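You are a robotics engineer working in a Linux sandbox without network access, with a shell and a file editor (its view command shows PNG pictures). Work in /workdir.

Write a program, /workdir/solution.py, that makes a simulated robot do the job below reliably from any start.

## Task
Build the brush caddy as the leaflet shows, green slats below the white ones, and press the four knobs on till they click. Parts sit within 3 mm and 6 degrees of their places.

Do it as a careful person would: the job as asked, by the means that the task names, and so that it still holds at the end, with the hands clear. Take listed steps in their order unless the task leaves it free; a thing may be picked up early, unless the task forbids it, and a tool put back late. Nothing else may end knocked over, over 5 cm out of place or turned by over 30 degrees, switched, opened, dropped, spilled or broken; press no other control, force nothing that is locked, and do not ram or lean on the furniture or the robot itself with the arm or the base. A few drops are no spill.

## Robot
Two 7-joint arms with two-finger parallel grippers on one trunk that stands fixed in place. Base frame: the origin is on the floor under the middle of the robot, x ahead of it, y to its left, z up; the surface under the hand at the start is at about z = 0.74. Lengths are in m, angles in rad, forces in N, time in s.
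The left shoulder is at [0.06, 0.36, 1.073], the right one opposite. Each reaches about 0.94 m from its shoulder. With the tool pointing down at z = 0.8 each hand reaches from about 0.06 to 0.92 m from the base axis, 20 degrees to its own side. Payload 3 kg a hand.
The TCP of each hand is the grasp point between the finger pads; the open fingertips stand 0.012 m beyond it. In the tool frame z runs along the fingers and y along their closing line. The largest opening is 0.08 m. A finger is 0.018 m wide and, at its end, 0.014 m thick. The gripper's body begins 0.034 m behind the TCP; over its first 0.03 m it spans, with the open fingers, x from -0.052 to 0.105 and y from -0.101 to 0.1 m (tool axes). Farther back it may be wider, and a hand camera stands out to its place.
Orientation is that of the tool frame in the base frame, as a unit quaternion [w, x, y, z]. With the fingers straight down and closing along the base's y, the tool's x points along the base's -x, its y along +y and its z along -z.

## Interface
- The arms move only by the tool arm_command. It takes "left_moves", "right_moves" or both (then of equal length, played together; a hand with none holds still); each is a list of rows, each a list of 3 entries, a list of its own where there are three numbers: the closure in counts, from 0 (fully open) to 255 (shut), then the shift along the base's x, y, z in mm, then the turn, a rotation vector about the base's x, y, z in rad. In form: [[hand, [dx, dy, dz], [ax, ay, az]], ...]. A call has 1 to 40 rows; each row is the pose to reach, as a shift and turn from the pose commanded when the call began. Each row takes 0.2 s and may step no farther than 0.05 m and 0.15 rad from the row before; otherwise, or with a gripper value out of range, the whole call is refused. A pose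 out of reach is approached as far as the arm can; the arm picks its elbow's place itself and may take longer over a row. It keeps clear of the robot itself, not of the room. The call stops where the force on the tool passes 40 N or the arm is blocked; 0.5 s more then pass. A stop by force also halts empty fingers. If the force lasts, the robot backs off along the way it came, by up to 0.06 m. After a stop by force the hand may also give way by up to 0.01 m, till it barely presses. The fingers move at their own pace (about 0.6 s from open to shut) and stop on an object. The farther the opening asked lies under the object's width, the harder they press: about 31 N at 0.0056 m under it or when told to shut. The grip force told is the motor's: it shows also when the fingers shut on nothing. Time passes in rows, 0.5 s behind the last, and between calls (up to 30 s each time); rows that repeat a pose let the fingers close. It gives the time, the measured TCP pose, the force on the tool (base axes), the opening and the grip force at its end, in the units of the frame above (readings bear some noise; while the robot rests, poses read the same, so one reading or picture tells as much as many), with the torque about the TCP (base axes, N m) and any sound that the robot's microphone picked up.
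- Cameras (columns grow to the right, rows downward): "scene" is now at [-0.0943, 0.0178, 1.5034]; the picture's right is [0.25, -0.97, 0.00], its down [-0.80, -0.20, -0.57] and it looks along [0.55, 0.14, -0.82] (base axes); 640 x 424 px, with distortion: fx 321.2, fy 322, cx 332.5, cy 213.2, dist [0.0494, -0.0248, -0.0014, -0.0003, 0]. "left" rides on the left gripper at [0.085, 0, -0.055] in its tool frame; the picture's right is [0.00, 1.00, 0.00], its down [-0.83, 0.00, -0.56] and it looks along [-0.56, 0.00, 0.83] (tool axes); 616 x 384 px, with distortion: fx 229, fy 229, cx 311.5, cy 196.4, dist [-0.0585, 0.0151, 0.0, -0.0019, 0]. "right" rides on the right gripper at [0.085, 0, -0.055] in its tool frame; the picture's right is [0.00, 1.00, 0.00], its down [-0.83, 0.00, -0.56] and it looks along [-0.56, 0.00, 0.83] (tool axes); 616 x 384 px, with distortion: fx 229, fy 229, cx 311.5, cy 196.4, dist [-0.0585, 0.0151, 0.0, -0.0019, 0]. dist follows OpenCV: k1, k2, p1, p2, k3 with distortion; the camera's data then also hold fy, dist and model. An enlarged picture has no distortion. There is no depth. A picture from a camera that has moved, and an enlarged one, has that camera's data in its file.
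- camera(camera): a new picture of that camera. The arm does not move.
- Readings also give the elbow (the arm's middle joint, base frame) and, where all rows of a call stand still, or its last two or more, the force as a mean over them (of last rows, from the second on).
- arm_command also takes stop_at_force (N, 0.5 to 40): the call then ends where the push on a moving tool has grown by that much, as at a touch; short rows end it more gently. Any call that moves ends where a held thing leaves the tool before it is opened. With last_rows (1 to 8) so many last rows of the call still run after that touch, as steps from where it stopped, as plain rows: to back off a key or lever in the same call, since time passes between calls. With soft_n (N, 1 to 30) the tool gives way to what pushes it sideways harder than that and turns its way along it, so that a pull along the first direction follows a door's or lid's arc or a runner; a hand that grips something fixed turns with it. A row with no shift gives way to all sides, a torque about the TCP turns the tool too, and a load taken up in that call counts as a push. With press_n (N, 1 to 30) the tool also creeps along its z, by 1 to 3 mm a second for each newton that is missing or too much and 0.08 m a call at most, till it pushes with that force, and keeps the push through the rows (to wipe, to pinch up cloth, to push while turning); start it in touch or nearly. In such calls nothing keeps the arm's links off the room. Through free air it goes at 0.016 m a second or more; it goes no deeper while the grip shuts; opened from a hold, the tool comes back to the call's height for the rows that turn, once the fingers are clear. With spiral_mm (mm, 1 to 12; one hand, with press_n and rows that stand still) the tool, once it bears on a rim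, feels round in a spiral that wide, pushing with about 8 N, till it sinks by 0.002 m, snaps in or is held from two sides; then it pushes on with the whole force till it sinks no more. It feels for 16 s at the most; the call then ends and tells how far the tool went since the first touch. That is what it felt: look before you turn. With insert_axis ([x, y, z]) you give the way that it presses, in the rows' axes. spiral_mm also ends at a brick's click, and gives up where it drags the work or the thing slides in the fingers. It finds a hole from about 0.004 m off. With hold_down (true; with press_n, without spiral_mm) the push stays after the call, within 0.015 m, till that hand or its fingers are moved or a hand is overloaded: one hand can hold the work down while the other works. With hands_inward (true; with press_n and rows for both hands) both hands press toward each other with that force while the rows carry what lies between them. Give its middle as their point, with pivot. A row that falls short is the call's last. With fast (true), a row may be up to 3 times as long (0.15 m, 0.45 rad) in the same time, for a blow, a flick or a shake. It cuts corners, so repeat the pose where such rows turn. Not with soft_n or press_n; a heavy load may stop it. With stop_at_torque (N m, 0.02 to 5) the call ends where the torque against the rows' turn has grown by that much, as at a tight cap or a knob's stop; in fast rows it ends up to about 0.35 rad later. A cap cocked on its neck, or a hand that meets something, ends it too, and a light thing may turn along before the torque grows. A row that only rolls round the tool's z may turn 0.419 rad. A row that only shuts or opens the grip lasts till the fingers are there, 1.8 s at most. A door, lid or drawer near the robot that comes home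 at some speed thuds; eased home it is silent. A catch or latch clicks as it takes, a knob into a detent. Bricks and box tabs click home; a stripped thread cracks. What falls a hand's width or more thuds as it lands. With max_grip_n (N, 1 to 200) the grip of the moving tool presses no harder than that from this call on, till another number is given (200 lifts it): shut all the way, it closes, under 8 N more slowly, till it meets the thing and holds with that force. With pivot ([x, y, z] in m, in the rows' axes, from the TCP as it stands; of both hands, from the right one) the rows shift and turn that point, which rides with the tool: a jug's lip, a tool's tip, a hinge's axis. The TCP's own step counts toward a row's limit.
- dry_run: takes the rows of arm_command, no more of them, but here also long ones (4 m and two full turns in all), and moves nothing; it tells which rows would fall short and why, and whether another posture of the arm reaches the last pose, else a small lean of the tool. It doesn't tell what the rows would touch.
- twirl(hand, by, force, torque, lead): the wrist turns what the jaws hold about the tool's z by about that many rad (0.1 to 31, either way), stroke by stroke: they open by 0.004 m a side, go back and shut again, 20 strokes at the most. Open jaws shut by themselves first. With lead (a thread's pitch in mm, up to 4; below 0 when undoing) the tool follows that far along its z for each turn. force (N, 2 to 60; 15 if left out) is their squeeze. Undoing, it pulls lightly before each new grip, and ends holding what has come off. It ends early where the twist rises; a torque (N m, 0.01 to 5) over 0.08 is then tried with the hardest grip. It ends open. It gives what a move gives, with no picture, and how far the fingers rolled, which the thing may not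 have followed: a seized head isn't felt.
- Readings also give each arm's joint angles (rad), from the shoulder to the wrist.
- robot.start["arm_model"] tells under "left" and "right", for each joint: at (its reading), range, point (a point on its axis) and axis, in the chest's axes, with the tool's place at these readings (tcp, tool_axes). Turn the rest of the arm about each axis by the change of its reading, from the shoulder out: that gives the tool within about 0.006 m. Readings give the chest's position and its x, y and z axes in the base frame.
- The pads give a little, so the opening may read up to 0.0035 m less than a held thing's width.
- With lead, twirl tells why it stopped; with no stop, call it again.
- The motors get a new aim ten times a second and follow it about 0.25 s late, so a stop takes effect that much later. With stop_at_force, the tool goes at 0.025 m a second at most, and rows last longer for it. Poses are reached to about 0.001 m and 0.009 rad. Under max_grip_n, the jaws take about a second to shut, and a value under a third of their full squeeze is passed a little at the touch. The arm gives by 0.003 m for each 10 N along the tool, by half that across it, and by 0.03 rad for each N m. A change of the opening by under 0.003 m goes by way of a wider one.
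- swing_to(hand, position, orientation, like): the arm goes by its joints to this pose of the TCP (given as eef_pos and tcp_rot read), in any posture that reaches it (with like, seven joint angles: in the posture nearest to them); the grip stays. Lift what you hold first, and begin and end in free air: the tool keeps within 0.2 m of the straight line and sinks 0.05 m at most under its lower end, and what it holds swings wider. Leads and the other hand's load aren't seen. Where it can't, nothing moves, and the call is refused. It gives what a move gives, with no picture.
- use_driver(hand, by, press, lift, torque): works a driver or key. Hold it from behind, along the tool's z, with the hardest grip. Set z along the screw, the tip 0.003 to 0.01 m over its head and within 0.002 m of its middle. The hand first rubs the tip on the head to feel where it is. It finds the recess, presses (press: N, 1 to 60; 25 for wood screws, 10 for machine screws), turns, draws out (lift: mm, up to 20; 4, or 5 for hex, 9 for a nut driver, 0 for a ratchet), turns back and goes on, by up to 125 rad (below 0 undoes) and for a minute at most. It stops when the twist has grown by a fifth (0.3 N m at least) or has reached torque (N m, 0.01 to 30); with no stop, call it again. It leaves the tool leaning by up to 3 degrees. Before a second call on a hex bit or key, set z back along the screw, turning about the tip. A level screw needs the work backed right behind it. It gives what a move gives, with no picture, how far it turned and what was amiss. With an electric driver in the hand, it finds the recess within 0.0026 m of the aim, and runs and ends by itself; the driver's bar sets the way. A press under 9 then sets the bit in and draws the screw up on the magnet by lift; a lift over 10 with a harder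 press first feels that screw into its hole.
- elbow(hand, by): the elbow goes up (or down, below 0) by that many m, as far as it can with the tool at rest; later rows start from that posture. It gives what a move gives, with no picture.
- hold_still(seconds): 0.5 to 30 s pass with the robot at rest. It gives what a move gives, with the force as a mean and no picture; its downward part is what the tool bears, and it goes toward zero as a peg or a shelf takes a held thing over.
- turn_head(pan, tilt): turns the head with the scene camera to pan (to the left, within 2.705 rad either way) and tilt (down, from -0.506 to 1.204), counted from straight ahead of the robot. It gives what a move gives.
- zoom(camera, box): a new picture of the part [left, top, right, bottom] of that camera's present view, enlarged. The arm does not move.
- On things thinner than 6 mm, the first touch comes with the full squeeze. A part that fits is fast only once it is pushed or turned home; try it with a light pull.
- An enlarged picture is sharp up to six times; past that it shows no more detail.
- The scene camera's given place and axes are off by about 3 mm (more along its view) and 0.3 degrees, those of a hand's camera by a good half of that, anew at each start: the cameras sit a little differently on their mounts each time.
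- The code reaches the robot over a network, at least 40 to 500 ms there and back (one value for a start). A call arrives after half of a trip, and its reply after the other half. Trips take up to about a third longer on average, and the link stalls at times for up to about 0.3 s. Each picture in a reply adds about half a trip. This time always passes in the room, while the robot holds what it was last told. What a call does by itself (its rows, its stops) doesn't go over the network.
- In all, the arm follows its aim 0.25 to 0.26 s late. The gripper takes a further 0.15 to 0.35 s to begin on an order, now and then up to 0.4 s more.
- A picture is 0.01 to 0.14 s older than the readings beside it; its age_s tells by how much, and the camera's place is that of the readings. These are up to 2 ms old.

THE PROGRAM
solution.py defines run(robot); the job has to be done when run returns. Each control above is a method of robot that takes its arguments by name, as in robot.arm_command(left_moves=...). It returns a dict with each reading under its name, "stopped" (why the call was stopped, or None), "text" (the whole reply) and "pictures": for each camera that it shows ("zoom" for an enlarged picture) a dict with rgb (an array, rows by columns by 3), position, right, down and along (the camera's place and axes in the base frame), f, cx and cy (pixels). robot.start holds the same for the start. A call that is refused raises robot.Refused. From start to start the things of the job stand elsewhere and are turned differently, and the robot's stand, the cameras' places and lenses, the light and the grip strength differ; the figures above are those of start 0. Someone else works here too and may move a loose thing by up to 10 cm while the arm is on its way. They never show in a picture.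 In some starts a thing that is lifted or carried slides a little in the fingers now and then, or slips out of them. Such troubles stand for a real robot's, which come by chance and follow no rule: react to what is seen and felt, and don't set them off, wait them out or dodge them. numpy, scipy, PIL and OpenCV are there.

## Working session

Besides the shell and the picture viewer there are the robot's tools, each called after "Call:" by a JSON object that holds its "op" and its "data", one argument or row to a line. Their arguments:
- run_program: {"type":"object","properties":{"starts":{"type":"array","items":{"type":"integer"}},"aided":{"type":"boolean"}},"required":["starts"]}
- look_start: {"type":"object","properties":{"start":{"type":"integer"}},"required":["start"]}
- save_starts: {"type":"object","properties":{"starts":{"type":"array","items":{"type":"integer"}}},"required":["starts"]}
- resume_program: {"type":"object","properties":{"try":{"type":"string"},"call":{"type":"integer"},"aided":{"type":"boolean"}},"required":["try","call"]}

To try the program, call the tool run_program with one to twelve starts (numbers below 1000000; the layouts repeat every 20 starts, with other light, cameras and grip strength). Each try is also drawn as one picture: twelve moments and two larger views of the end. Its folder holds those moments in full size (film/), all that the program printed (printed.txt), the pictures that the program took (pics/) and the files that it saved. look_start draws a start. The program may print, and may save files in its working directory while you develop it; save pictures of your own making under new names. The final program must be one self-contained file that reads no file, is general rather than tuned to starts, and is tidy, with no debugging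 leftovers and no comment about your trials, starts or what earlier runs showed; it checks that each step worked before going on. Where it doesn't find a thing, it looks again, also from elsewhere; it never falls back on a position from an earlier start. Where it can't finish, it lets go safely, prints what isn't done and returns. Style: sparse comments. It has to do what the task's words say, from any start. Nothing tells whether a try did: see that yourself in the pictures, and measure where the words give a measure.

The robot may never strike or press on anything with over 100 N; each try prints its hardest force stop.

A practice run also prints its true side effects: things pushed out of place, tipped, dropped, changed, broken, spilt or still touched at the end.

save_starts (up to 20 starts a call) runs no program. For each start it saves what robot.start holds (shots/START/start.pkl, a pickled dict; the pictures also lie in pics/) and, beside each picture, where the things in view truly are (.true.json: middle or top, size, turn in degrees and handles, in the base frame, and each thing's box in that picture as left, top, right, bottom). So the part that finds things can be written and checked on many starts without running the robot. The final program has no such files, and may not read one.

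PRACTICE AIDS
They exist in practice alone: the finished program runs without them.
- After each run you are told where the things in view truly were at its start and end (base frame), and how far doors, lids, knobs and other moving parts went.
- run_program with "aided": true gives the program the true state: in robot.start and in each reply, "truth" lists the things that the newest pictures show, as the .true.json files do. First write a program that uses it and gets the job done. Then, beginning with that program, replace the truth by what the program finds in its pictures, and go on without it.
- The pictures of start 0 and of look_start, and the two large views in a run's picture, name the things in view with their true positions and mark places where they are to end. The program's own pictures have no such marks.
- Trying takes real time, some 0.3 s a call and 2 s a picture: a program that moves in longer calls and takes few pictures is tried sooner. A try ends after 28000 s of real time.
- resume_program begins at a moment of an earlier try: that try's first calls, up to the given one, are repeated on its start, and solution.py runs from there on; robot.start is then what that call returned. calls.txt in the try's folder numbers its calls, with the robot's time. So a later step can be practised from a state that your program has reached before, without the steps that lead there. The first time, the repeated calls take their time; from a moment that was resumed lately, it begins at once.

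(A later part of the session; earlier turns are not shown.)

```bash
cd /workdir; cat src/50_arm* src/60_plan*
```

```text
# ---------------------------------------------------------------- arms

class Trouble(Exception):
    pass


class Refusal(Trouble):
    pass


FAULTS = Trouble, ValueError, LookupError


def skew(v):
    return np.cross(np.eye(3), v)


def yaw_of(R):
    """The tool's turn about the vertical, its lean aside."""
    tilt = unit(np.cross(-Z, R[..., 2])) * np.arccos(np.clip(-R[..., 2:, 2], -1, 1))
    flat = rot(-tilt) @ R @ DOWN
    return np.arctan2(flat[..., 1, 0], flat[..., 0, 0])


class Arm:
    EASY = np.array([0, 0, 0, 2.0, 0, 1.2, 0])
    PULL = np.array([0, 0, 0.5, 0, 0.1, 0, 0])
    SWIVEL = np.array([0, 0, 0, 0, 0, 0, 0.12])  # the wrist's turn that the elbow can make up for
    ALONG = np.array([0.3, 0.65, 1, 1.25, 1.5, 1.75, 1.75, 2, 2, 3])
    ASIDE = np.array([0, 0, 0, 0, 0, -0.06, 0.06, -0.06, 0.06, 0])
    GIRTH = np.array([0.1, 0.1, 0.12, 0.1, 0.1, 0.065, 0.065, 0.07, 0.07, 0.07])

    def __init__(self, model, chest, axes):
        self.at, self.range = np.array(model["at"]), np.array(model["range"])
        self.points = apply(chest, np.array(model["point"]))
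        self.axes = np.array(model["axis"]) @ chest[:3, :3].T
        self.tool = frame(apply(chest, np.array([model["tcp"]]))[0], axes)
        self.pan, self.roll = np.sign(self.axes[0, 2]), np.sign(self.axes[6] @ axes[:, 2])

    def forward(self, q):
        T, points, axes = np.tile(np.eye(4), (len(q), 1, 1)), [], []
        for p, a, angle in zip(self.points, self.axes, (q - self.at).T[..., None, None]):
            points.append(T[:, :3, :3] @ p + T[:, :3, 3])
            axes.append(T[:, :3, :3] @ a)
            K = skew(unit(a))
            R = np.eye(3) + np.sin(angle) * K + (1 - np.cos(angle)) * (K @ K)
            T = T @ frame(p - R @ p, R)
        return T @ self.tool, np.stack(points, 1), np.stack(axes, 1)

    def limbs(self, q):
        """Middles of balls, GIRTH in radius, that fill the arm from the shoulder to the wrist."""
        tool, points, axes = self.forward(q)
        chain = np.stack([points[:, 1], points[:, 3], points[:, 4], tool[:, :3, 3] - 0.21 * tool[:, :3, 2]], 1)
        return np.maximum(1 - np.abs(self.ALONG[:, None] - np.arange(4)), 0) @ chain + self.ASIDE[:, None] * axes[:, None, 5]

    def heading(self, T):
        wrist = T[..., :3, 3] - 0.2 * T[..., :3, 2] - self.points[0]
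        return np.arctan2(wrist[..., 1], wrist[..., 0])

    def solve(self, T):
        """Joint angles for the poses, and by how much each stays inside the joints' ranges."""
        low, high = self.range.T
        middle = self.range[6].mean()
        q = np.tile(self.EASY, (len(T), 1))
        q[:, 0] = self.pan * self.heading(T)
        q[:, 6] = self.roll * (self.heading(T) - yaw_of(T[:, :3, :3]))
        for _ in range(18):
            tool, points, axes = self.forward(q)
            miss = np.hstack([T[:, :3, 3] - tool[:, :3, 3],
                              0.3 * rotvec(T[:, :3, :3] @ np.swapaxes(tool[:, :3, :3], 1, 2))])
            Jt = np.concatenate([np.cross(axes, tool[:, None, :3, 3] - points), 0.3 * axes], 2)
            J = np.swapaxes(Jt, 1, 2)
            wish = self.PULL * (self.EASY - q)
            step = wish + (Jt @ np.linalg.solve(J @ Jt + 2e-4 * np.eye(6), miss[..., None] - J @ wish[..., None]))[..., 0]
            q += step / np.maximum(np.abs(step).max(1, keepdims=True) / 0.4, 1)
            q[:, :6] = np.clip(q[:, :6], low[:6], high[:6])
        q[:, 6] = (q[:, 6] - middle + np.pi) % (2 * np.pi) + middle - np.pi
        room = (np.minimum(q - np.maximum(low, [-2, -2, -2, 0.45, -2, 0.15, -9]), high - q) + self.SWIVEL).min(1)
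        return q, np.where(np.linalg.norm(miss, axis=1) < 2 * MM, room, -1)


def limb_gap(a, b):
    return (np.linalg.norm(a[:, :, None] - b[:, None], axis=3) - Arm.GIRTH[:, None] - Arm.GIRTH).min((1, 2))


def limb_room(limbs, room):
    """Free distance between the forearm and the table or the boxes."""
    balls = limbs[:, 3:]
    free = np.minimum(room.distance(balls.reshape(-1, 3)).reshape(balls.shape[:2]), balls[..., 2] - TABLE)
    return (free - Arm.GIRTH[3:]).min(1)


def line(A, B, pace, swing=0.03):
    far, angle = apart(A, B)
    n = int(np.ceil(max(far / pace, angle / swing, 1)))
    share = np.arange(1, n + 1)[:, None] / n
    return frame(A[:3, 3] + share * (B - A)[:3, 3], rot(share * rotvec(B[:3, :3] @ A[:3, :3].T)) @ A[:3, :3])


def between(a, b, step):
    return np.linspace(a, b, int(np.abs(b - a).max() / step) + 3)


def counts(opening):
    return int(np.clip(round(255 * (1 - opening / 0.08)), 0, 255))


class Rig:
    """The robot: its readings, plain moves and pictures."""

    def __init__(self, robot):
        self.robot, self.read, self.settled, self.heard = robot, dict(robot.start), True, ""
        self.closure = {h: counts(self.width(h)) for h in HANDS}
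        self.bias = {h: np.eye(4) for h in HANDS}
        self.mounts = {h: np.eye(4) for h in HANDS}
        self.scatter = {h: np.zeros(3) for h in HANDS}
        self.lens = {h: robot.start["pictures"][h] for h in HANDS}
        chest = frame(self.read["chest position"], np.array(self.read["chest axes"]).T)
        self.arms = {h: Arm(self.read["arm_model"][h], chest, self.pose(h)[:3, :3]) for h in HANDS}

    def reading(self, hand):
        w, *v = self.read[f"{hand}_tcp_rot"]
        return frame(self.read[f"{hand}_eef_pos"], Rotation.from_quat([*v, w]).as_matrix())

    def pose(self, hand):
        return self.reading(hand) @ self.bias[hand]

    def posture(self, hand):
        return np.array(self.read[f"{hand}_joint angles"])

    def limbs(self, hand):
        return self.arms[hand].limbs(self.posture(hand)[None])

    def width(self, hand):
        return self.read[f"{hand}_grip_width"]

    def force(self, hand):
        return np.array(self.read[f"{hand}_wrist_force"])

    def call(self, control, **arguments):
        try:
            reply = getattr(self.robot, control)(**arguments)
        except self.robot.Refused as refusal:
            raise Refusal(str(refusal)) from refusal
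        self.read.update(reply)
        self.heard += str(reply.get("heard", ""))
        self.settled = control == "hold_still"
        return reply["stopped"]

    def follow(self, hand, path, **options):
        """Plays a path from where the hand is; tells why that was stopped, if it was."""
        start, stopped = shifted(self.pose(hand), -self.scatter[hand]), None
        for k in range(0, len(path), 40):
            if not stopped:
                some = path[k:k + 40]
                shifts, turns = (some - start)[:, :3, 3] / MM, rotvec(some[:, :3, :3] @ start[:3, :3].T)
                rows = [[self.closure[hand], d.tolist(), a.tolist()] for d, a in zip(shifts, turns)]
                stopped, start = self.call("arm_command", **{f"{hand}_moves": rows}, **options), some[-1]
        miss = (self.pose(hand) - path[-1])[:3, 3]  # half of a slow move's miss is chance and must not be corrected
        self.scatter[hand] = miss / 2 * ("soft_n" in options and not stopped and np.linalg.norm(miss) < 1.5 * MM)
        return stopped

    def swing(self, hand, T, posture, splits=3):
        """Goes to a pose by the joints; of a swing that is refused, as little as may be is played as rows."""
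        *v, w = Rotation.from_matrix(T[:3, :3]).as_quat().tolist()
        self.scatter[hand] = np.zeros(3)
        try:
            return self.call("swing_to", hand=hand, position=T[:3, 3].tolist(), orientation=[w, *v], like=posture.tolist())
        except Refusal:
            note("  REFUSED", hand, T[:3, 3], splits)
            if splits and np.abs(posture - self.posture(hand)).max() > 0.2:
                middle = (posture + self.posture(hand)) / 2
                return (self.swing(hand, self.arms[hand].forward(middle[None])[0][0], middle, splits - 1)
                        or self.swing(hand, T, posture, splits - 1))
            path = self.arms[hand].forward(between(self.posture(hand), posture, 0.03))[0]
            path = shifted(path, (self.pose(hand) - path[0])[:3, 3] * np.linspace(1, 0, len(path))[:, None])
            return self.follow(hand, path)

    def jaws(self, hand, opening):
        self.closure[hand] = counts(opening)
        return self.call("arm_command", **{f"{hand}_moves": [[self.closure[hand], [0, 0, 0], [0, 0, 0]]]})

    def settle(self):
        if not self.settled:
            self.call("hold_still", seconds=0.5)

    def picture(self, hand, points=None):
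        """A view from the hand's camera, enlarged round the given points."""
        self.settle()
        lens = self.lens[hand]
        size = np.array(lens["rgb"].shape[1::-1], float)
        low, high = np.zeros(2), size
        if points is not None:
            Q = apply(inv(self.pose(hand) @ CAMERA), points)
            uv = np.clip(lens["f"] * Q[:, :2] / np.maximum(Q[:, 2:], 0.01) + [lens["cx"], lens["cy"]], 0, size)
            half = size / 2 * np.clip(((np.ptp(uv, axis=0) + 16) / size).max(), 0.25, 1)
            middle = np.clip((uv.min(0) + uv.max(0)) / 2, half, size - half)
            low, high = middle - half, middle + half
        shot = self.robot.zoom(camera=hand, box=np.r_[low, high].round().astype(int).tolist())["pictures"]["zoom"]
        other = OTHER[hand]
        view = View(shot, hand, self.mounts, None)
        self.bias[hand] = inv(self.reading(hand)) @ view.told @ inv(CAMERA)
        view.screen = Boxes.join([Boxes.join([WRIST, fingers(self.width(hand)).grown(1.5 * MM)]).at(self.pose(hand)),
                                  gripper(self.width(other)).at(self.pose(other))])
        return view


# ---------------------------------------------------------------- grips and plans

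SPARE = 3.5 * MM
BERTH = 18 * MM
NEVER = 1e6


class Grips:
    """All ways to hold a shape: tool frames in its frame. Grips of one kind differ only by a symmetry."""

    def __init__(self, shape, ways):
        T, width, cost = map(np.array, zip(*ways))
        n = len(shape.same)
        self.shape, self.ways, self.kinds = shape, ways, len(T)
        self.T = (shape.same[:, None] @ T).reshape(-1, 4, 4)
        self.width, self.cost = np.tile(width * MM, n), np.tile(cost, n).astype(float)
        self.kind = np.tile(np.arange(len(T)), n)
        self.give = np.zeros(len(self.T))

    @staticmethod
    def fitting(shape, ways):
        return Grips(shape, [w for w in ways if gripper(w[1] * MM + 2 * SPARE).at(w[0]).gap(shape.hull) > 2 * MM])

    def besides(self, T):
        """These grips with, as the first, one that a hand already has."""
        grips = Grips(self.shape, [(T, self.width[self.nearest(T)] / MM, 0), *self.ways])
        grips.give[grips.kind == 0] = 1.5 * MM
        return grips

    def nearest(self, T):
        return (np.abs(self.T - T)[:, :3] * [1, 1, 1, 20]).sum((1, 2)).argmin()

    def beside(self, k, others):
        """Clearance between a hand at grip k and a second one that comes to one of the other grips."""
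        backs = frame([[0, 0, 0], [0, 0, -0.03]])
        first = Boxes.join([gripper(self.width[k] + 2 * SPARE).at(self.T[k] @ back) for back in backs])
        gap = np.zeros(len(others))
        for w in np.unique(self.width[others]):
            some = self.width[others] == w
            gap[some] = gripper(w + 2 * SPARE).at(self.T[others[some]] @ backs[:, None]).gap(first, 0.015).min(0)
        return gap


def way(basis, x, z, lean, width, cost):
    """A grip from above, closing along y, in the given basis of the part's frame."""
    return basis @ frame([x * MM, 0, z * MM]) @ turn(Y, lean) @ frame(R=DOWN), width, cost + (lean / 25) ** 2


def tips(lean):
    return 12 * np.cos(lean * DEG) + 8 * abs(np.sin(lean * DEG)) + 2


def board_grips(shape, basis, reach, height, pitch):
    offsets = np.linspace(-reach, reach, 2 * round(reach / pitch) + 1)
    ways = [way(basis, x, height / 2 - 4, lean, 12, (x / 35) ** 2) for x in offsets for lean in range(-30, 31, 10)]
    ways += [way(basis, s * (reach + out), height / 2 - 7, s * lean, 12, out / 2)
             for s in (-1, 1) for out in (4, 10) for lean in (0, 15, 40, 50, 60, 68) if out < lean]
    ways += [way(basis, s * (reach + 6), height / 2 - 4, s * lean, 12, (reach / 35) ** 2 + 2) for s in (-1, 1) for lean in (-15, 0)]
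    ways += [way(basis @ turn(X, 90), x, tips(lean) - 6, lean, height, (x / 55) ** 2)
             for x in offsets for lean in range(-40, 41, 10)]
    return Grips.fitting(shape, ways)


def post_grips():
    ways = [way(turn(Z, yaw), 0, 35.5, lean, 30, 0) for yaw in range(0, 360, 90) for lean in range(-30, 31, 15)]
    ways += [way(turn(Z, yaw), 0, z, lean, 30, cost - (lean / 25) ** 2) for yaw in range(0, 360, 90) for z in (30, 10)
             for lean, cost in ((45, 4), (-45, 4), (60, 5), (-60, 5), (90, 3), (-90, 3))]
    return Grips.fitting(POST, ways)


def handle_grips():
    ways = [way(np.eye(4), x, 146, lean, 12, (x / 12) ** 2) for x in range(-30, 31, 15) for lean in range(-30, 31, 15)]
    ways += [way(turn(X, side), x, 0, lean, 16.5, 3) for side in (90, -90) for x in (-22, 0, 22) for lean in (-20, 0, 20)]
    return Grips.fitting(HANDLE, [(shifted(T, 143.7 * MM * Z - T[:3, 2] * 8 * MM) if w != 12 else T, w, c) for T, w, c in ways])


GRIPS = {POST: post_grips(), HANDLE: handle_grips(), RAIL: board_grips(RAIL, turn(X, 90), 60, 30, 10),
         LONG: board_grips(LONG, np.eye(4), 64, 35, 11), SHORT: board_grips(SHORT, np.eye(4), 31, 35, 10),
         KNOB: Grips(KNOB, [way(np.eye(4), 0, tips(lean) - 9, lean, 24, 0) for lean in range(-42, 43, 14)]
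                     + [way(turn(Y, lean), 0, 4.5, 0, 24, 3) for lean in range(54, 307, 14)])}


class Slot:
    """A part's place in the floor's frame. entry: how far it slides in; slack: how far it may slide by itself."""

    def __init__(self, shape, colour, place, yaw, entry, slack):
        self.shape, self.colour, self.thing = shape, colour, None
        self.T = frame(np.array(place) * MM) @ turn(Z, yaw)
        self.entry, self.slack = entry * MM, slack * MM

    def holds(self, thing, floor):
        misses = [apart(floor.T @ self.T, T) for T in thing.T @ thing.shape.same]
        return (thing.shape, thing.colour) == (self.shape, self.colour) and any(d < 2.5 * MM and a < 8 * DEG for d, a in misses)

    def __str__(self):
        return str(Thing(self.shape, self.colour, None))


def leaflet_steps():
    corners = [(-PEG_X, -PEG_Y, 0), (PEG_X, -PEG_Y, 90), (PEG_X, PEG_Y, 180), (-PEG_X, PEG_Y, 270)]

    def slats(colour, z):
        return [Slot(shape, colour, (s * x, s * y, z), yaw, POST_TOP - z + 21, POST_TOP - z - 8)
                for shape, x, y, yaw in ((LONG, 0, PEG_Y, 0), (SHORT, PEG_X, 0, 90)) for s in (-1, 1)]

    return [[Slot(POST, "wood", (x, y, DECK + 42.5), yaw, 106, 12) for x, y, yaw in corners],
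            slats("green", DECK + 21), slats("white", DECK + 63),
            [Slot(HANDLE, "wood", (0, 0, 1.5), 0, POST_TOP, 1)],
            [Slot(RAIL, "green", (s * PEG_X, 0, POST_TOP + 6), 90, 21, 3) for s in (-1, 1)],
            [Slot(KNOB, "white", (x, y, POST_TOP + 21), 0, 9, 0) for x, y, _ in corners]]


def tight(gap, least, ample):
    return np.where(gap < least, NEVER, 3 * ramp(gap, ample, least) ** 2)


def obstacles(things, without=()):
    return Boxes.join([hulls(things, without), BASES])


def clearance(tools, opening, room):
    """Free distance round the hand at each pose, the body being given a wider berth than the fingers."""
    body = Boxes.join([WRIST, LENS]).grown(2 * MM).at(tools)
    jaws = fingers(opening).at(tools)
    gap = np.minimum(body.gap(room, 0.01), jaws.gap(room, 0.01))
    gap = np.minimum(gap, body.lowest() - TABLE)
    return np.where(jaws.lowest() < TABLE + 0.8 * MM, -1, gap)


def strain(arm, tools, room):
    """What it costs an arm to be at each pose."""
    if not len(tools):
        return np.zeros(0)
    q, play = arm.solve(tools)
    across = ramp(tools[:, 1, 3] * -np.sign(arm.points[0, 1]), 0.15, 0.5) + 2 * ramp(q[:, 0], 1.05, 1.18) * ramp(q[:, 1], 0.3, 0.5)
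    return tight(play, 0.1, 0.4) + tight(limb_room(arm.limbs(q), room), 0, 0.02) + 4 * across


def access(grips, T, room, spare):
    """What it costs to come to each grip on a part at T from straight above."""
    tools = T @ grips.T
    cost = grips.cost + NEVER * (tools[:, 2, 2] > -0.3)
    for w in np.unique(grips.width):
        some = np.flatnonzero((grips.width == w) & (cost < NEVER))
        if len(some):
            column = shifted(tools[some], np.array([0, 0.02, 0.05, 0.1])[:, None, None] * Z)
            cost[some] += tight(clearance(column, w + 2 * spare, room).min(0) + grips.give[some], 1.2 * MM, 8 * MM)
    return cost


def reached(arms, cost, tools, room, rise):
    some = np.flatnonzero(cost < NEVER)
    out = {h: cost.copy() for h in HANDS}
    for h in HANDS:
        out[h][some] += np.maximum(*(strain(arms[h], shifted(tools[some], Z * up), room) for up in (0, rise)))
    return out


def covers(upper, thing):
    gaps = thing.shape.hull.at(shifted(thing.T, np.outer((0, 0.01, 0.02, 0.04), Z))).gap(upper.hull())
    return upper is not thing and upper.shape in GRIPS and gaps.min() < min(gaps[0], 0) - 4 * MM


def pick_costs(arms, thing, things):
    """For each hand, the cost of taking the thing by each grip."""
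    grips, room = GRIPS[thing.shape], obstacles(things, [thing])
    pinned = any(covers(t, thing) for t in things)
    return reached(arms, access(grips, thing.T, room, SPARE) + NEVER * pinned, thing.T @ grips.T, room, 0.1)


class Seating:
    """The cost of putting a part into a slot by each grip, and how far above its seat it is then let go."""

    def __init__(self, arms, grips, slot, floor, things, doubt):
        self.grips, self.slot, room = grips, slot, obstacles(things)
        shorts = np.array([s for s in (0, 3, 6, 10, 14, 19, 24, 32, 42, 52) if s * MM <= slot.slack]) * MM
        costs = np.array([access(self.grips, shifted(floor.T @ slot.T, s * Z), room, 3 * MM) + s / (8 * MM) for s in shorts])
        self.short = shorts[costs.argmin(0)]
        tools = floor.T @ slot.T @ self.grips.T
        self.cost = {h: c + doubt(h, tools) for h, c in reached(arms, costs.min(0), tools, room, slot.entry + 0.03).items()}
        self.ends = {h: c.reshape(-1, self.grips.kinds).min(0)[self.grips.kind] for h, c in self.cost.items()}

    def grip_like(self, hand, k):
        return np.where(self.grips.kind == self.grips.kind[k], self.cost[hand], np.inf).argmin()


def meeting(arms, shape, held, things, hazard=None):
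    """For pairs of grips, one for each hand: the cost of passing the part between them, and its pose then."""
    left, right = held["left"], held["right"]
    middle = (left + right)[:, :3, 3] / 2
    across = unit((left - right)[:, :3, 3] - 0.2 * (left - right)[:, :3, 2])
    ahead = unit(np.cross((left + right)[:, :3, 2] + 0.01 * left[:, :3, 0], across))
    basis = inv(frame(middle, np.stack([ahead, across, np.cross(ahead, across)], -1)))
    spots = itertools.product((0.28, 0.35, 0.42, 0.5), (-0.2, -0.1, 0, 0.1, 0.2), (0.9, 0.95, 1.0)) if hazard else [(0.42, 0, 1.0)]
    grid = np.array([(*p, yaw, pitch) for p in spots for yaw in (-20, 0, 20) for pitch in (0, 20, 40)])
    T = frame(grid[:, :3], Rotation.from_euler("ZY", grid[:, 3:], degrees=True).as_matrix())[:, None] @ basis
    room = obstacles(things)
    cost = np.abs(grid[:, 3:]).sum(1) / 80 + (grid[:, 2] - 0.9) * 8 + np.abs(grid[:, 1]) * 2 + (6 * hazard(grid) if hazard else 0)
    cost = cost[:, None] + tight(shape.hull.at(T).gap(room), 0.025, 0.03)
    limbs = {}
    for back, h in itertools.product((0.09, 0), HANDS):
        tools = (T @ held[h] @ frame([0, 0, -back])).reshape(-1, 4, 4)
        more = tight(gripper(0.05).at(tools).gap(room), 0.025, 0.03) + strain(arms[h], tools, room) / 2
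        cost += more.reshape(cost.shape)
        limbs[h] = arms[h].limbs(arms[h].solve(tools)[0])
    cost += tight(limb_gap(*limbs.values()), 0.01, 0.05).reshape(cost.shape)
    return cost.min(0), T[cost.argmin(0), np.arange(len(left))]


def passes(arms, grips, hand, starts, ends, things, many):
    """The likeliest passes from this hand to the other: their costs and the two grips."""
    usable, pairs = np.flatnonzero(ends < NEVER / 2), []
    for k in np.argsort(starts)[:30]:
        if starts[k] < NEVER / 2 and len(usable):
            cost = starts[k] + ends[usable] + tight(grips.beside(k, usable) + grips.give[k], 4 * MM, 12 * MM) + 6
            cost += 3 * ramp(grips.T[usable, :3, 2] @ grips.T[k, :3, 2], 0, -1)
            pairs += [(cost[j], k, usable[j]) for j in np.argsort(cost)[:many] if cost[j] < NEVER / 2]
    if not pairs:
        return []
    cost, k, j = map(np.array, zip(*sorted(pairs)[:80]))
    cost += meeting(arms, grips.shape, {hand: grips.T[k], OTHER[hand]: grips.T[j]}, things)[0]
    return sorted(p for p in zip(cost, k, j) if p[0] < NEVER / 2)


def relay(arms, grips, hand, starts, ends, things, depth):
    """The cheapest way from a grip of this hand to one that seats the part: its cost and each hand with its grip."""
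    other = OTHER[hand]
    k = (starts + ends[hand]).argmin()
    best = starts[k] + ends[hand][k], [(hand, k)]
    if depth and best[0] > starts.min() + ends[other].min() + 8:
        for cost, k, j in passes(arms, grips, hand, starts, ends[other], things, 8)[:1]:
            best = min(best, (cost, [(hand, k), (other, j)]))
    if depth > 1 and best[0] > NEVER / 2 > ends[hand].min():
        first = {}
        for cost, k, j in passes(arms, grips, hand, starts, grips.cost / 8, things, 40):
            first.setdefault(j, (cost, k))
        middle = np.array([first.get(j, (NEVER,))[0] for j in range(len(starts))])
        for cost, j, last in passes(arms, grips, other, middle, ends[hand], things, 8)[:1]:
            best = cost, [(hand, first[j][1]), (other, j), (hand, last)]
    return best
```

```bash
cd /workdir; cat src/65_drag*; sed -n 1,330p src/70_job.py
```

```text
def cheapest(arms, grips, starts, seatings, things):
    """Of all ways from the given starts (thing, hand, cost by grip) into a slot: (cost, chain, thing, seating) or None."""
    bounds = [(costs.min() + min(e.min() for e in seating.ends.values()), thing, hand, costs, seating)
              for thing, hand, costs in starts for seating in seatings]
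    best = None
    for depth in (1, 2):
        for bound, thing, hand, costs, seating in sorted(bounds, key=lambda b: b[0]):
            if bound < (best[0] - 2 if best else NEVER / 2):
                cost, chain = relay(arms, grips, hand, costs, seating.ends, [t for t in things if t is not thing], depth)
                if cost < (best[0] if best else NEVER / 2):
                    best = cost, chain, thing, seating
        if best:
            return best
    return None


# ---------------------------------------------------------------- sliding a part out of a tight spot

PRESSING = 0.02


def outline_of(P):
    return cv2.convexHull(P[:, :2].astype(np.float32))[:, 0].astype(float)


def inward(outline, P):
    """How far points lie within a convex outline, seen from above."""
    edge, to = unit(np.roll(outline, -1, 0) - outline), P[..., None, :2] - outline
    return (edge[:, 0] * to[..., 1] - edge[:, 1] * to[..., 0]).min(-1)


def level_frame(thing):
    """A level frame on top of a thing, with x along its length."""
    length = thing.T[:3, 2 if thing.shape is POST and abs(thing.T[2, 2]) < 0.7 else 0]
    top = thing.hull().corners()[0, :, 2].max()
    return frame([*thing.centre()[:2], top], rot(Z * np.arctan2(length[1], length[0])))


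def touches(shape):
    """Ways to set the fingertips on a part: tool frames in its level frame, with their costs."""
    reach = 0.55 * shape.radius
    ways = [(turn(Z, yaw), x, lean, cost) for x in (0, -reach, reach) for yaw, cost in
            ((90, 0), (270, 0), (45, 4), (135, 4), (225, 4), (315, 4), (0, 5), (180, 5)) for lean in (0, -15, 15, -28, 28, -42, 42, -53, 53)]
    tools = [shifted(way(basis, 0, tips(lean) - 2, lean, 0, 0)[0], x * X) for basis, x, lean, _ in ways]
    return np.array(tools), np.array([cost + 2 * abs(x) / reach + (lean / 25) ** 2 for _, x, lean, cost in ways])


def strokes(racked):
    steps = np.arange(1, 25)[:, None]
    if racked:
        return nudge(np.array([steps * [s * 2 * MM, 0, 0, 0, 0, 0] for s in (-1, 1)]))
    ways = [(np.cos(a) * 0.01, np.sin(a) * 0.01, 0, 0, 0, spin * DEG) for a in np.arange(16) * np.pi / 8 for spin in (0, -4, 4)]
    return nudge(np.array([steps * w for w in ways + [(0, 0, 0, 0, 0, s * 4 * DEG) for s in (-1, 1)]]))


class Slide:
    """Searches for a few straight strokes, with the fingertips on top of a part, after which it can be taken."""

    def __init__(self, arms, doubt, thing, things, outline, coming=()):
        self.arms, self.doubt, self.thing, self.outline = arms, doubt, thing, outline
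        self.start, flat = level_frame(thing), laid_down(thing)
        self.part = inv(self.start) @ thing.T
        self.rack = rack_of(thing, things)
        self.room = obstacles(things, [thing])
        self.later = obstacles([*things, *coming], [thing])
        self.walls = obstacles(things, [thing, self.rack])
        floor = next(t for t in things if t.shape is FLOOR)
        deck, pegs = outline_of(floor.hull().corners()[0]), Boxes(floor.hull().frames[1:], FLOOR.hull.half[1:])
        if inward(deck, thing.centre()) > 0 and thing.hull().lowest() > TABLE + 9 * MM:
            self.outline, self.walls = deck, Boxes.join([obstacles(things, [thing, floor]), pegs])
        self.least = min(4 * MM, thing.hull().gap(self.walls) - 0.5 * MM)
        self.touches, self.effort = touches(thing.shape)
        self.strokes = strokes(self.rack)
        grips = GRIPS[thing.shape]
        usable = np.flatnonzero(access(grips, flat, Boxes.spans(), SPARE) < NEVER / 2)
        if self.rack:
            usable = usable[np.abs(grips.T[usable, 0, 3]) > 0.6 * thing.shape.radius]
        else:
            usable = usable[np.linspace(0, len(usable) - 1, 40).astype(int)]
        self.final = inv(self.start) @ (thing.T if self.rack or self.outline is deck else flat)
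        self.grips, self.opening = self.final @ grips.T[usable], np.median(grips.width[usable]) + 2 * SPARE

    def handy(self, L):
        """Up to a dozen ways (hand, touch, cost) to bear on the part there."""
        column = shifted(L @ self.touches, np.array([0, 0.03, 0.08])[:, None, None] * Z)
        cost = self.effort + tight(clearance(column, PRESSING, self.room).min(0), 2 * MM, 8 * MM)
        costs = {h: c + 2 * self.doubt(h, L @ self.touches) for h, c in reached(self.arms, cost, L @ self.touches, self.room, 0.1).items()}
        best = np.minimum(*costs.values())
        order = [k for k in np.argsort(best) if best[k] < NEVER / 2]
        return [(min(HANDS, key=lambda h: costs[h][k]), k, best[k]) for k in order[:6] + order[6::len(order) // 6 + 1]]

    def onward(self, cost, L, legs):
        """Where one more stroke can bring the part."""
        ways, path = self.handy(L), L @ self.strokes
        if not ways:
            return
        free = self.thing.shape.hull.at(path @ self.part).gap(self.walls, 0.005) > self.least
        free &= inward(self.outline, path[..., :3, 3]) > min(0.01, inward(self.outline, L[:3, 3]))
        if self.rack:
            free &= np.abs(apply(inv(self.rack.T), path[..., :3, 3])[..., 1]) < 0.0235
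        free = np.logical_and.accumulate(free, 1)
        roomy = np.zeros(free.shape + (len(ways),), bool)
        roomy[free] = clearance(path[free][:, None] @ self.touches[[k for _, k, _ in ways]], PRESSING, self.room) > 2 * MM
        effort = np.where(np.logical_and.accumulate(roomy, 1), [c for _, _, c in ways], NEVER)
        for i, j in np.argwhere(effort.min(2) < NEVER):
            hand, k, more = ways[effort[i, j].argmin()]
            far, angle = apart(L, path[i, j])
            last = j + 1 == free.shape[1] or effort[i, j + 1].min() >= NEVER
            yield cost + 4 + more / 2 + far / 0.025 + angle * 3, path[i, j], legs + [(hand, self.touches[k], path[i, j])], last or j % 6 == 5

    def takeable(self, nodes):
        """Those of the places where some grip has room, the best first."""
        places = np.array([L for _, L, _, _ in nodes])
        gaps = clearance(shifted(places[:, None] @ self.grips, np.array([0, 0.04])[:, None, None, None] * Z), self.opening, self.later).min(0)
        cost = [n[0] for n in nodes] + tight(gaps.max(1), 2 * MM, 10 * MM) * 2 + 6 * ramp((gaps > 6 * MM).sum(1), 6, 0)
        return [(cost[k], *nodes[k][1:3]) for k in np.argsort(cost) if cost[k] < NEVER / 2]

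    def search(self, works):
        """The cost and the strokes (hand, touch, level frame reached) to a pose that works, or None."""
        def cell(L, size):
            return tuple(np.r_[L[:2, 3] / size, L[:2, 0] * 0.05 / size].round())

        fringe, tried, spread = [(0, self.start, [])], set(), set()
        for _ in range(1 if self.rack else 3):
            nodes = sorted((n for node in fringe for n in self.onward(*node)), key=lambda n: n[0])
            fresh = [n for n in nodes if (key := cell(n[1], 0.002 if self.rack else 0.012)) not in tried and not tried.add(key)]
            for k in range(0, len(fresh), 400):
                for cost, L, legs in self.takeable(fresh[k:k + 400])[:24:3]:
                    reach = [strain(self.arms[hand], shifted(goal @ touch, np.outer((0, 0.1), Z)), self.room) for hand, touch, goal in legs]
                    if np.max(reach) < NEVER / 2 and works(L @ self.final):
                        return cost, legs
            fringe = [n[:3] for n in nodes if n[3] and (key := cell(n[1], 0.03)) not in spread and not spread.add(key)][:50]
        return None


# ---------------------------------------------------------------- moving about

PARKED = {h: frame([0.28, 0.56 * SIDE[h], 1.12], DOWN) for h in HANDS}
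CRUISE = TABLE + 0.095
RING = np.array([(x * 0.2, y * 0.165, 0) for x in (-1, 0, 1) for y in (-1, 0, 1) if x or y])


def look_pose(P, far, yaw, elevation):
    """The tool's pose that has its camera look at a point from that far, in that direction (degrees)."""
    lens = turn(Z, yaw) @ turn(Y, elevation - np.arcsin(CAMERA[2, 2]) / DEG) @ frame(R=DOWN @ CAMERA[:3, :3])
    return shifted(lens, P - far * lens[:3, 2]) @ inv(CAMERA)


def around(things, margin):
    return hulls(things).grown(margin).corners().reshape(-1, 3)


def bearing(v):
    return np.arctan2(v[1], v[0]) / DEG


class Mover:
    """Moves the hands, and what they hold, among the known things."""

    def __init__(self, robot):
        self.rig = Rig(robot)
        self.arms, self.things, self.lost, self.held = self.rig.arms, [], [], {}
        self.floor = self.site = self.outline = None

    def carry(self, stopped=None):
        for hand, (thing, G) in self.held.items():
            thing.T = self.rig.pose(hand) @ G
            if self.rig.width(hand) < 5 * MM or "left the tool" in (stopped or ""):
                self.held.clear()
                self.lose(thing)
                self.rig.jaws(hand, self.rig.width(hand) + 5 * MM)
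                raise Trouble(f"the {thing} slipped out of the {hand} hand")

    def lose(self, thing):
        self.things.remove(thing)
        self.lost.append(thing)

    def unheld(self):
        return [t for t in self.things if all(t is not held for held, _ in self.held.values())]

    def body(self, hand):
        load = [thing.shape.hull.at(G) for h, (thing, G) in self.held.items() if h == hand]
        return Boxes.join([gripper(self.rig.width(hand)), *load])

    def free(self, hand, path):
        """Free distance round the hand and its load at each pose."""
        other, load = OTHER[hand], [thing for h, (thing, _) in self.held.items() if h == hand]
        room = Boxes.join([hulls(self.things, load), BASES.grown(-BERTH), gripper(self.rig.width(other)).at(self.rig.pose(other))])
        body = self.body(hand).at(path)
        return np.minimum(body.gap(room), body.lowest() - TABLE)

    def clear_of(self, hand, T, least=0.0, way=Z):
        """The nearest pose from T along that way, at least that far, with free room all round."""
        column = shifted(T, (least + np.arange(0, 0.2, 0.005))[:, None] * way)
        return column[np.argmax(self.free(hand, column) > BERTH)]

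    def margins(self, hand, postures, bases):
        """The tool's poses, and the room to spare round the hand, the forearm and between the arms."""
        path, limbs = self.arms[hand].forward(postures)[0], self.arms[hand].limbs(postures)
        return path, np.stack([self.free(hand, path) - BERTH + 3 * MM, limb_room(limbs, Boxes.join([hulls(self.things), bases])),
                               limb_gap(limbs, self.rig.limbs(OTHER[hand]))], 1)

    def hazard(self, P):
        """How much a part at these points hangs over the caddy or beyond the work area."""
        beside = (np.abs((P[..., :2] - self.floor.T[:2, 3]) @ self.floor.T[:2, :2]) - FLOOR.hull.half[0, :2]).max(-1)
        return ramp(beside, 0.07, 0) + ramp(inward(self.outline, P), 0.02, -0.04)

    def waypoints(self, hand, ends):
        outward = SIDE[hand] * Y
        stops = [*ends, PARKED[hand], *(frame([x, y * SIDE[hand], 1.1], rot(Z * yaw * SIDE[hand]) @ DOWN)
                                        for x, y in ((0.45, 0.05), (0.5, 0.4)) for yaw in (-2, -0.5, 1))]
        for T in ends:
            stops += [shifted(T, d) for d in (*np.outer((0.04, 0.08, 0.13, 0.19, 0.27), Z), -0.07 * T[:3, 2],
                                              0.07 * (Z - T[:3, 2]), 0.12 * outward, 0.12 * (outward + Z), 0.08 * (Z - outward), 0.1 * (X + Z))]
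            stops += [frame(T[:3, 3] + up * Z, rot(Z * yaw_of(T[:3, :3])) @ DOWN) for up in (0.08, 0.19)]
            if hand in self.held:
                middle = (T @ self.held[hand][1])[:3, 3] * [1, 1, 0] + self.body(hand).at(T).lowest() * Z
                stops += [shifted(T, P + up * Z - middle) for P in apply(self.floor.T, RING) for up in (0.125, 0.185)]
        return np.array(stops)

    def tolls(self, hand, postures):
        """What the swing from each posture to each other one costs: its time, and carrying a load where it should not be."""
        times = 1.2 + 1.6 * np.abs(postures[:, None] - postures).max(2)
        if hand not in self.held:
            return times
        ways = np.linspace(postures[:, None], postures[None], 9)
        P = (self.arms[hand].forward(ways.reshape(-1, 7))[0] @ self.held[hand][1])[:, :2, 3].reshape(ways.shape[:3] + (2,))
        return times + 60 * (np.linalg.norm(P[1:] - P[:-1], axis=3) * self.hazard((P[1:] + P[:-1]) / 2)).sum(0)

    def route(self, hand, goal, bases=BASES):
        """The best chain of free swings (pose, posture) to the goal, or None."""
        ends = np.array([self.rig.pose(hand), goal])
        stops = self.waypoints(hand, ends)
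        postures, play = self.arms[hand].solve(stops)
        postures[0], play[0] = self.rig.posture(hand), 1
        spare = self.margins(hand, postures, bases)[1]
        least = np.minimum(spare[:2].min(0) - [2 * MM, 5 * MM, 5 * MM], 0)
        usable = (play > 0.05) & (spare >= least).all(1)
        if not usable[1] or (spare[1] < [-4 * MM, -0.01, -0.01]).any():
            return None

        def passable(i, j):
            path, spare = self.margins(hand, between(postures[i], postures[j], 0.03), bases)
            P, chord = path[:, :3, 3], unit((stops[j] - stops[i])[:3, 3])
            afield = np.linalg.norm(P[:, None, :2] - ends[:, :2, 3], axis=2).min(1) > 0.04
            return ((spare >= least).all() and np.linalg.norm(P - P[0] - np.outer((P - P[0]) @ chord, chord), axis=1).max() < 0.16
                    and P[:, 2].min() > P[[0, -1], 2].min() - 0.03 and (self.body(hand).at(path).lowest()[afield] > CRUISE).all())

        stops, postures = stops[usable], postures[usable]
        tolls, good = self.tolls(hand, postures), set()
        while (before := dijkstra(tolls, indices=0, return_predecessors=True)[1])[1] >= 0:
            chain = [1]
            while chain[0]:
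                chain.insert(0, before[chain[0]])
            for leg in zip(chain, chain[1:]):
                if leg not in good and not passable(*leg):
                    tolls[leg] = np.inf
                    break
                good.add(leg)
            else:
                return [(stops[k], postures[k]) for k in chain[1:]]
        return None

    def travel(self, hand, goal, may_ask=True):
        far, angle = apart(self.rig.pose(hand), goal)
        if far < 0.01 and angle < 0.05:
            return
        self.back_off(hand)
        legs = self.route(hand, goal)
        if not legs and may_ask and OTHER[hand] not in self.held:
            self.travel(OTHER[hand], PARKED[OTHER[hand]], False)
            legs = self.route(hand, goal)
        if not legs and abs(self.rig.posture(hand)[2]) > 0.3:
            self.carry(self.rig.call("elbow", hand=hand, by=0.2))
            legs = self.route(hand, goal)
        legs = legs or self.route(hand, goal, BASES.grown(-0.05))  # the arm itself keeps clear of these
        if not legs:
            raise Trouble(f"the {hand} hand has no free way")
        for T, posture in legs:
            stopped = self.rig.swing(hand, T, posture)
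            self.carry(stopped)
            far, angle = apart(self.rig.pose(hand), T)
            note("  swing", hand, T[:3, 3], "off", far / MM, angle / DEG, "dq", np.abs(posture - self.rig.posture(hand)).max())
            if stopped or far > 0.012 or angle > 0.08:
                raise Trouble(f"the {hand} hand did not get through")

    def ease(self, hand, goal, way=Z, pace=4 * MM, guard=6, tip=np.zeros(3)):
        """A slow move onto a line along that way and on to the goal; tells whether it got there untouched."""
        now = self.rig.pose(hand)
        if apart(now, goal)[1] < 0.7 * DEG:
            goal = frame(goal[:3, 3] + (goal - now)[:3, :3] @ tip, now[:3, :3])
        onto = shifted(goal, way * ((now - goal)[:3, 3] @ way))
        path = np.concatenate([line(now, onto, pace)[:-1], line(onto, goal, pace)])
        stopped = self.rig.follow(hand, path, soft_n=30, stop_at_force=guard)
        self.carry(stopped)
        return not stopped

    def back_off(self, hand, least=0.0, way=Z):
        T = self.rig.pose(hand)
        if least or self.free(hand, T) < BERTH - 4 * MM:
            if not self.ease(hand, self.clear_of(hand, T, least, way), way, 5 * MM, 12):
                raise Trouble(f"the {hand} hand caught on something")

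    def park(self, hand):
        self.travel(hand, PARKED[hand])

    def picture(self, hand, points=None):
        view = self.rig.picture(hand, points)
        self.carry()
        return view

    def glance(self, hand, points, far, yaws, elevation, subject=()):
        """A picture of the points from about one of these directions; None if the hand gets to no such place."""
        P, other = (points.min(0) + points.max(0)) / 2, OTHER[hand]
        grid = np.array(list(itertools.product(yaws, range(-45, 46, 15), range(-30, 31, 15), (1, 1.3))))
        grid = grid[(elevation + grid[:, 2] > 10) & (elevation + grid[:, 2] < 100)]
        tools = np.array([look_pose(P, far * more, yaw + aside, elevation + up) for yaw, aside, up, more in grid])
        cost = (np.linalg.norm(grid[:, 1:3], axis=1) / 10 + grid[:, 3] * 5 + tight(self.free(hand, tools), 0.025, 0.03)
                + strain(self.arms[hand], tools, obstacles(self.things)))
        cost += tight(limb_gap(self.arms[hand].limbs(self.arms[hand].solve(tools)[0]), self.rig.limbs(other)), 0.03, 0.08)
        screen = Boxes.join([hulls(self.things, subject), gripper(self.rig.width(other)).at(self.rig.pose(other))])
        for k in np.flatnonzero(cost < NEVER / 2) if subject else ():
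            cost[k] += 12 * screen.hide(points, (tools[k] @ CAMERA)[:3, 3]).mean()
        self.back_off(hand)
        for k in np.argsort(cost)[:8]:
            if cost[k] < NEVER / 2 and self.route(hand, tools[k]):
                self.travel(hand, tools[k])
                return self.picture(hand, points)
        return None


# ---------------------------------------------------------------- keeping track of things

SURE = 0.6
CLEARLY = 0.15


def lacking(things, wanted=SETTING + PARTS):
    counts = [(s, c, n - sum((t.shape, t.colour) == (s, c) for t in things)) for s, c, n in wanted]
    return [entry for entry in counts if entry[2] > 0]


def is_lacking(thing, things):
    return any((thing.shape, thing.colour) == entry[:2] for entry in lacking(things))


class Watcher(Mover):
    """Finds the things and keeps their places up to date."""

    def __init__(self, robot):
        super().__init__(robot)
        self.steps, self.surveys = leaflet_steps(), 0

    def caddy(self):
        return [self.floor, *(slot.thing for step in self.steps for slot in step if slot.thing)]

    def loose(self):
        return [t for t in self.things if t.shape in GRIPS and t not in self.caddy()]

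    def open_slots(self):
        """The empty slots of the first step that is not complete."""
        return next(filter(None, ([slot for slot in step if not slot.thing] for step in self.steps)), [])

    def survey(self):
        """Pictures of the whole table from well above it, each time from other places."""
        views, aside = [], 0.04 * np.sin(self.surveys * np.array([2.4, 1.3]))
        self.surveys += 1
        for hand in HANDS:
            self.park(OTHER[hand])
            for x, y in np.array([(0.36, 0.42), (0.62, 0.42), (0.62, 0.14), (0.36, 0.14)]) + aside:
                self.back_off(hand)
                tools = (look_pose(np.array([x - back, y * SIDE[hand], 1.17]), 0, 0, 78) for back in (0, 0.04, 0.08))
                for tool in itertools.islice((T for T in tools if self.route(hand, T)), 1):
                    self.travel(hand, tool)
                    views.append(self.picture(hand))
        return views

    def inspect(self, P):
        """Closer pictures of the table round a point."""
        hand = HANDS[int(P[1] < 0)]
        self.park(OTHER[hand])
        points = np.r_[P[:2], TABLE + 0.03] + CORNERS * [0.13, 0.13, 0.03]
        views = [self.glance(hand, points, 0.27, [yaw * SIDE[hand]], elevation) for yaw, elevation in ((-150, 70), (-50, 60), (50, 70))]
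        return [view for view in views if view]

    def examine(self, knob):
        """Finds out which way up a knob lies."""
        hand = HANDS[int(knob.T[1, 3] < 0)]
        self.park(OTHER[hand])
        views = [self.glance(hand, around([knob], 0.01), 0.16, [yaw * SIDE[hand]], 45, [knob]) for yaw in (-150, -50, 60)]
        if any(views):
            orient([view for view in views if view], knob, self.things)

    def prepare(self):
        overview = self.survey()
        self.things = identify(overview, SETTING + PARTS, [])
        note("found", len(self.things), min([t.fit for t in self.things], default=0))
        if lacking(self.things, SETTING):
            overview += self.survey()
            self.things = identify(overview, SETTING + PARTS, [])
        self.floor = next((t for t in self.things if t.shape is FLOOR), None)
        if not self.floor:
            raise Trouble("the caddy's floor is not in sight")
        self.site, self.outline = self.floor.T, outline_of(around(self.things, 0))
        views = []
        for hand in HANDS[::-1]:
            self.park(OTHER[hand])
            for far, yaw, elevation in ((0.36, 30, 85), (0.19, 10, 60), (0.19, -170, 60), (0.36, -150, 85)):
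                views.append(self.glance(hand, around([self.floor], 0.005), far, [yaw * SIDE[hand]], elevation))
        calibrate([v for v in views if v], self.floor, self.things, self.rig.mounts)
        note("calibrated", [bool(v) for v in views], *(delta(np.eye(4), self.rig.mounts[h]) for h in HANDS))
        self.review(overview)
        return True

    def review(self, views):
        """Checks where the loose things are, and searches for those that are elsewhere."""
        doubtful = []
        for thing in [t for t in self.things if t.shape is not HOLDER and t not in self.caddy()]:
            start = thing.T
            thing.fit = settle_on(nearest(views, thing.centre()), thing, self.things, (3, 2, 1.5), 0.005)
            if thing.fit < 0.3 and thing.shape is LEAFLET:
                thing.T = start
            elif thing.fit < SURE and thing.shape is not LEAFLET:
                note("  doubtful", thing, thing.centre(), thing.fit)
                doubtful.append(thing)
        steady = [t for t in self.things if t not in doubtful]
        self.search(views, doubtful)
        for knob in [t for t in self.things if t.shape is KNOB and t not in steady]:
            self.examine(knob)
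        self.lost = [t for t in self.lost if is_lacking(t, self.things)]
        note("  missing", [(s.name, c, n) for s, c, n in lacking(self.things)])
        for slot, thing in itertools.product(self.open_slots(), self.loose()):
            if slot.shape is not KNOB and slot.holds(thing, self.floor):
                note("  adopted", thing)
                slot.thing, thing.T = thing, self.floor.T @ slot.T

    def search(self, views, doubtful):
        """Looks closely at one likely place after another till all things are surely known."""
        sure, visited = [t for t in self.things if t not in doubtful], []
        places = [t.centre() for t in self.lost + doubtful if t.shape in GRIPS]
        while lacking(sure):
            if places:
                visited.append(places[0])
                views = views + self.inspect(places[0])
                for shape, colour, _ in lacking(sure, PARTS):
                    sure += hunt(nearest(views, np.r_[places[0][:2], TABLE + 0.03]), shape, colour, sure)
            found = identify(views, lacking(sure), sure) if lacking(sure) else []
            sure += [t for t in found if t.fit > SURE or t.shape not in GRIPS]
            note("  found", places[:1], *(f"{t} {t.centre().round(3)} {t.T[2, :3].round(2)} {t.fit:.2f};" for t in {*sure, *found} if t not in self.things))
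            self.things = list(sure)
            for thing in sorted(found + doubtful, key=lambda t: -t.fit):
                if thing not in sure and thing.fit > 0.3 and is_lacking(thing, self.things) and not clash(thing, self.things):
                    self.things.append(thing)
            scan = Scan(views)
            scan.explain(self.things)
            places += [t.centre() for t in self.things if t not in sure]
            for _, colour, _ in lacking(self.things, PARTS):
                places += [P for P in scan.traces(colour) if inward(self.outline, P) > -0.15] + [self.floor.centre()]
            places = [P for P in places if all(np.linalg.norm((P - Q)[:2]) > 0.07 for Q in visited)]
            if not places or len(visited) > 6 or not lacking(sure, PARTS):
                return

    def spot(self, hand, thing, margin=0.025):
```

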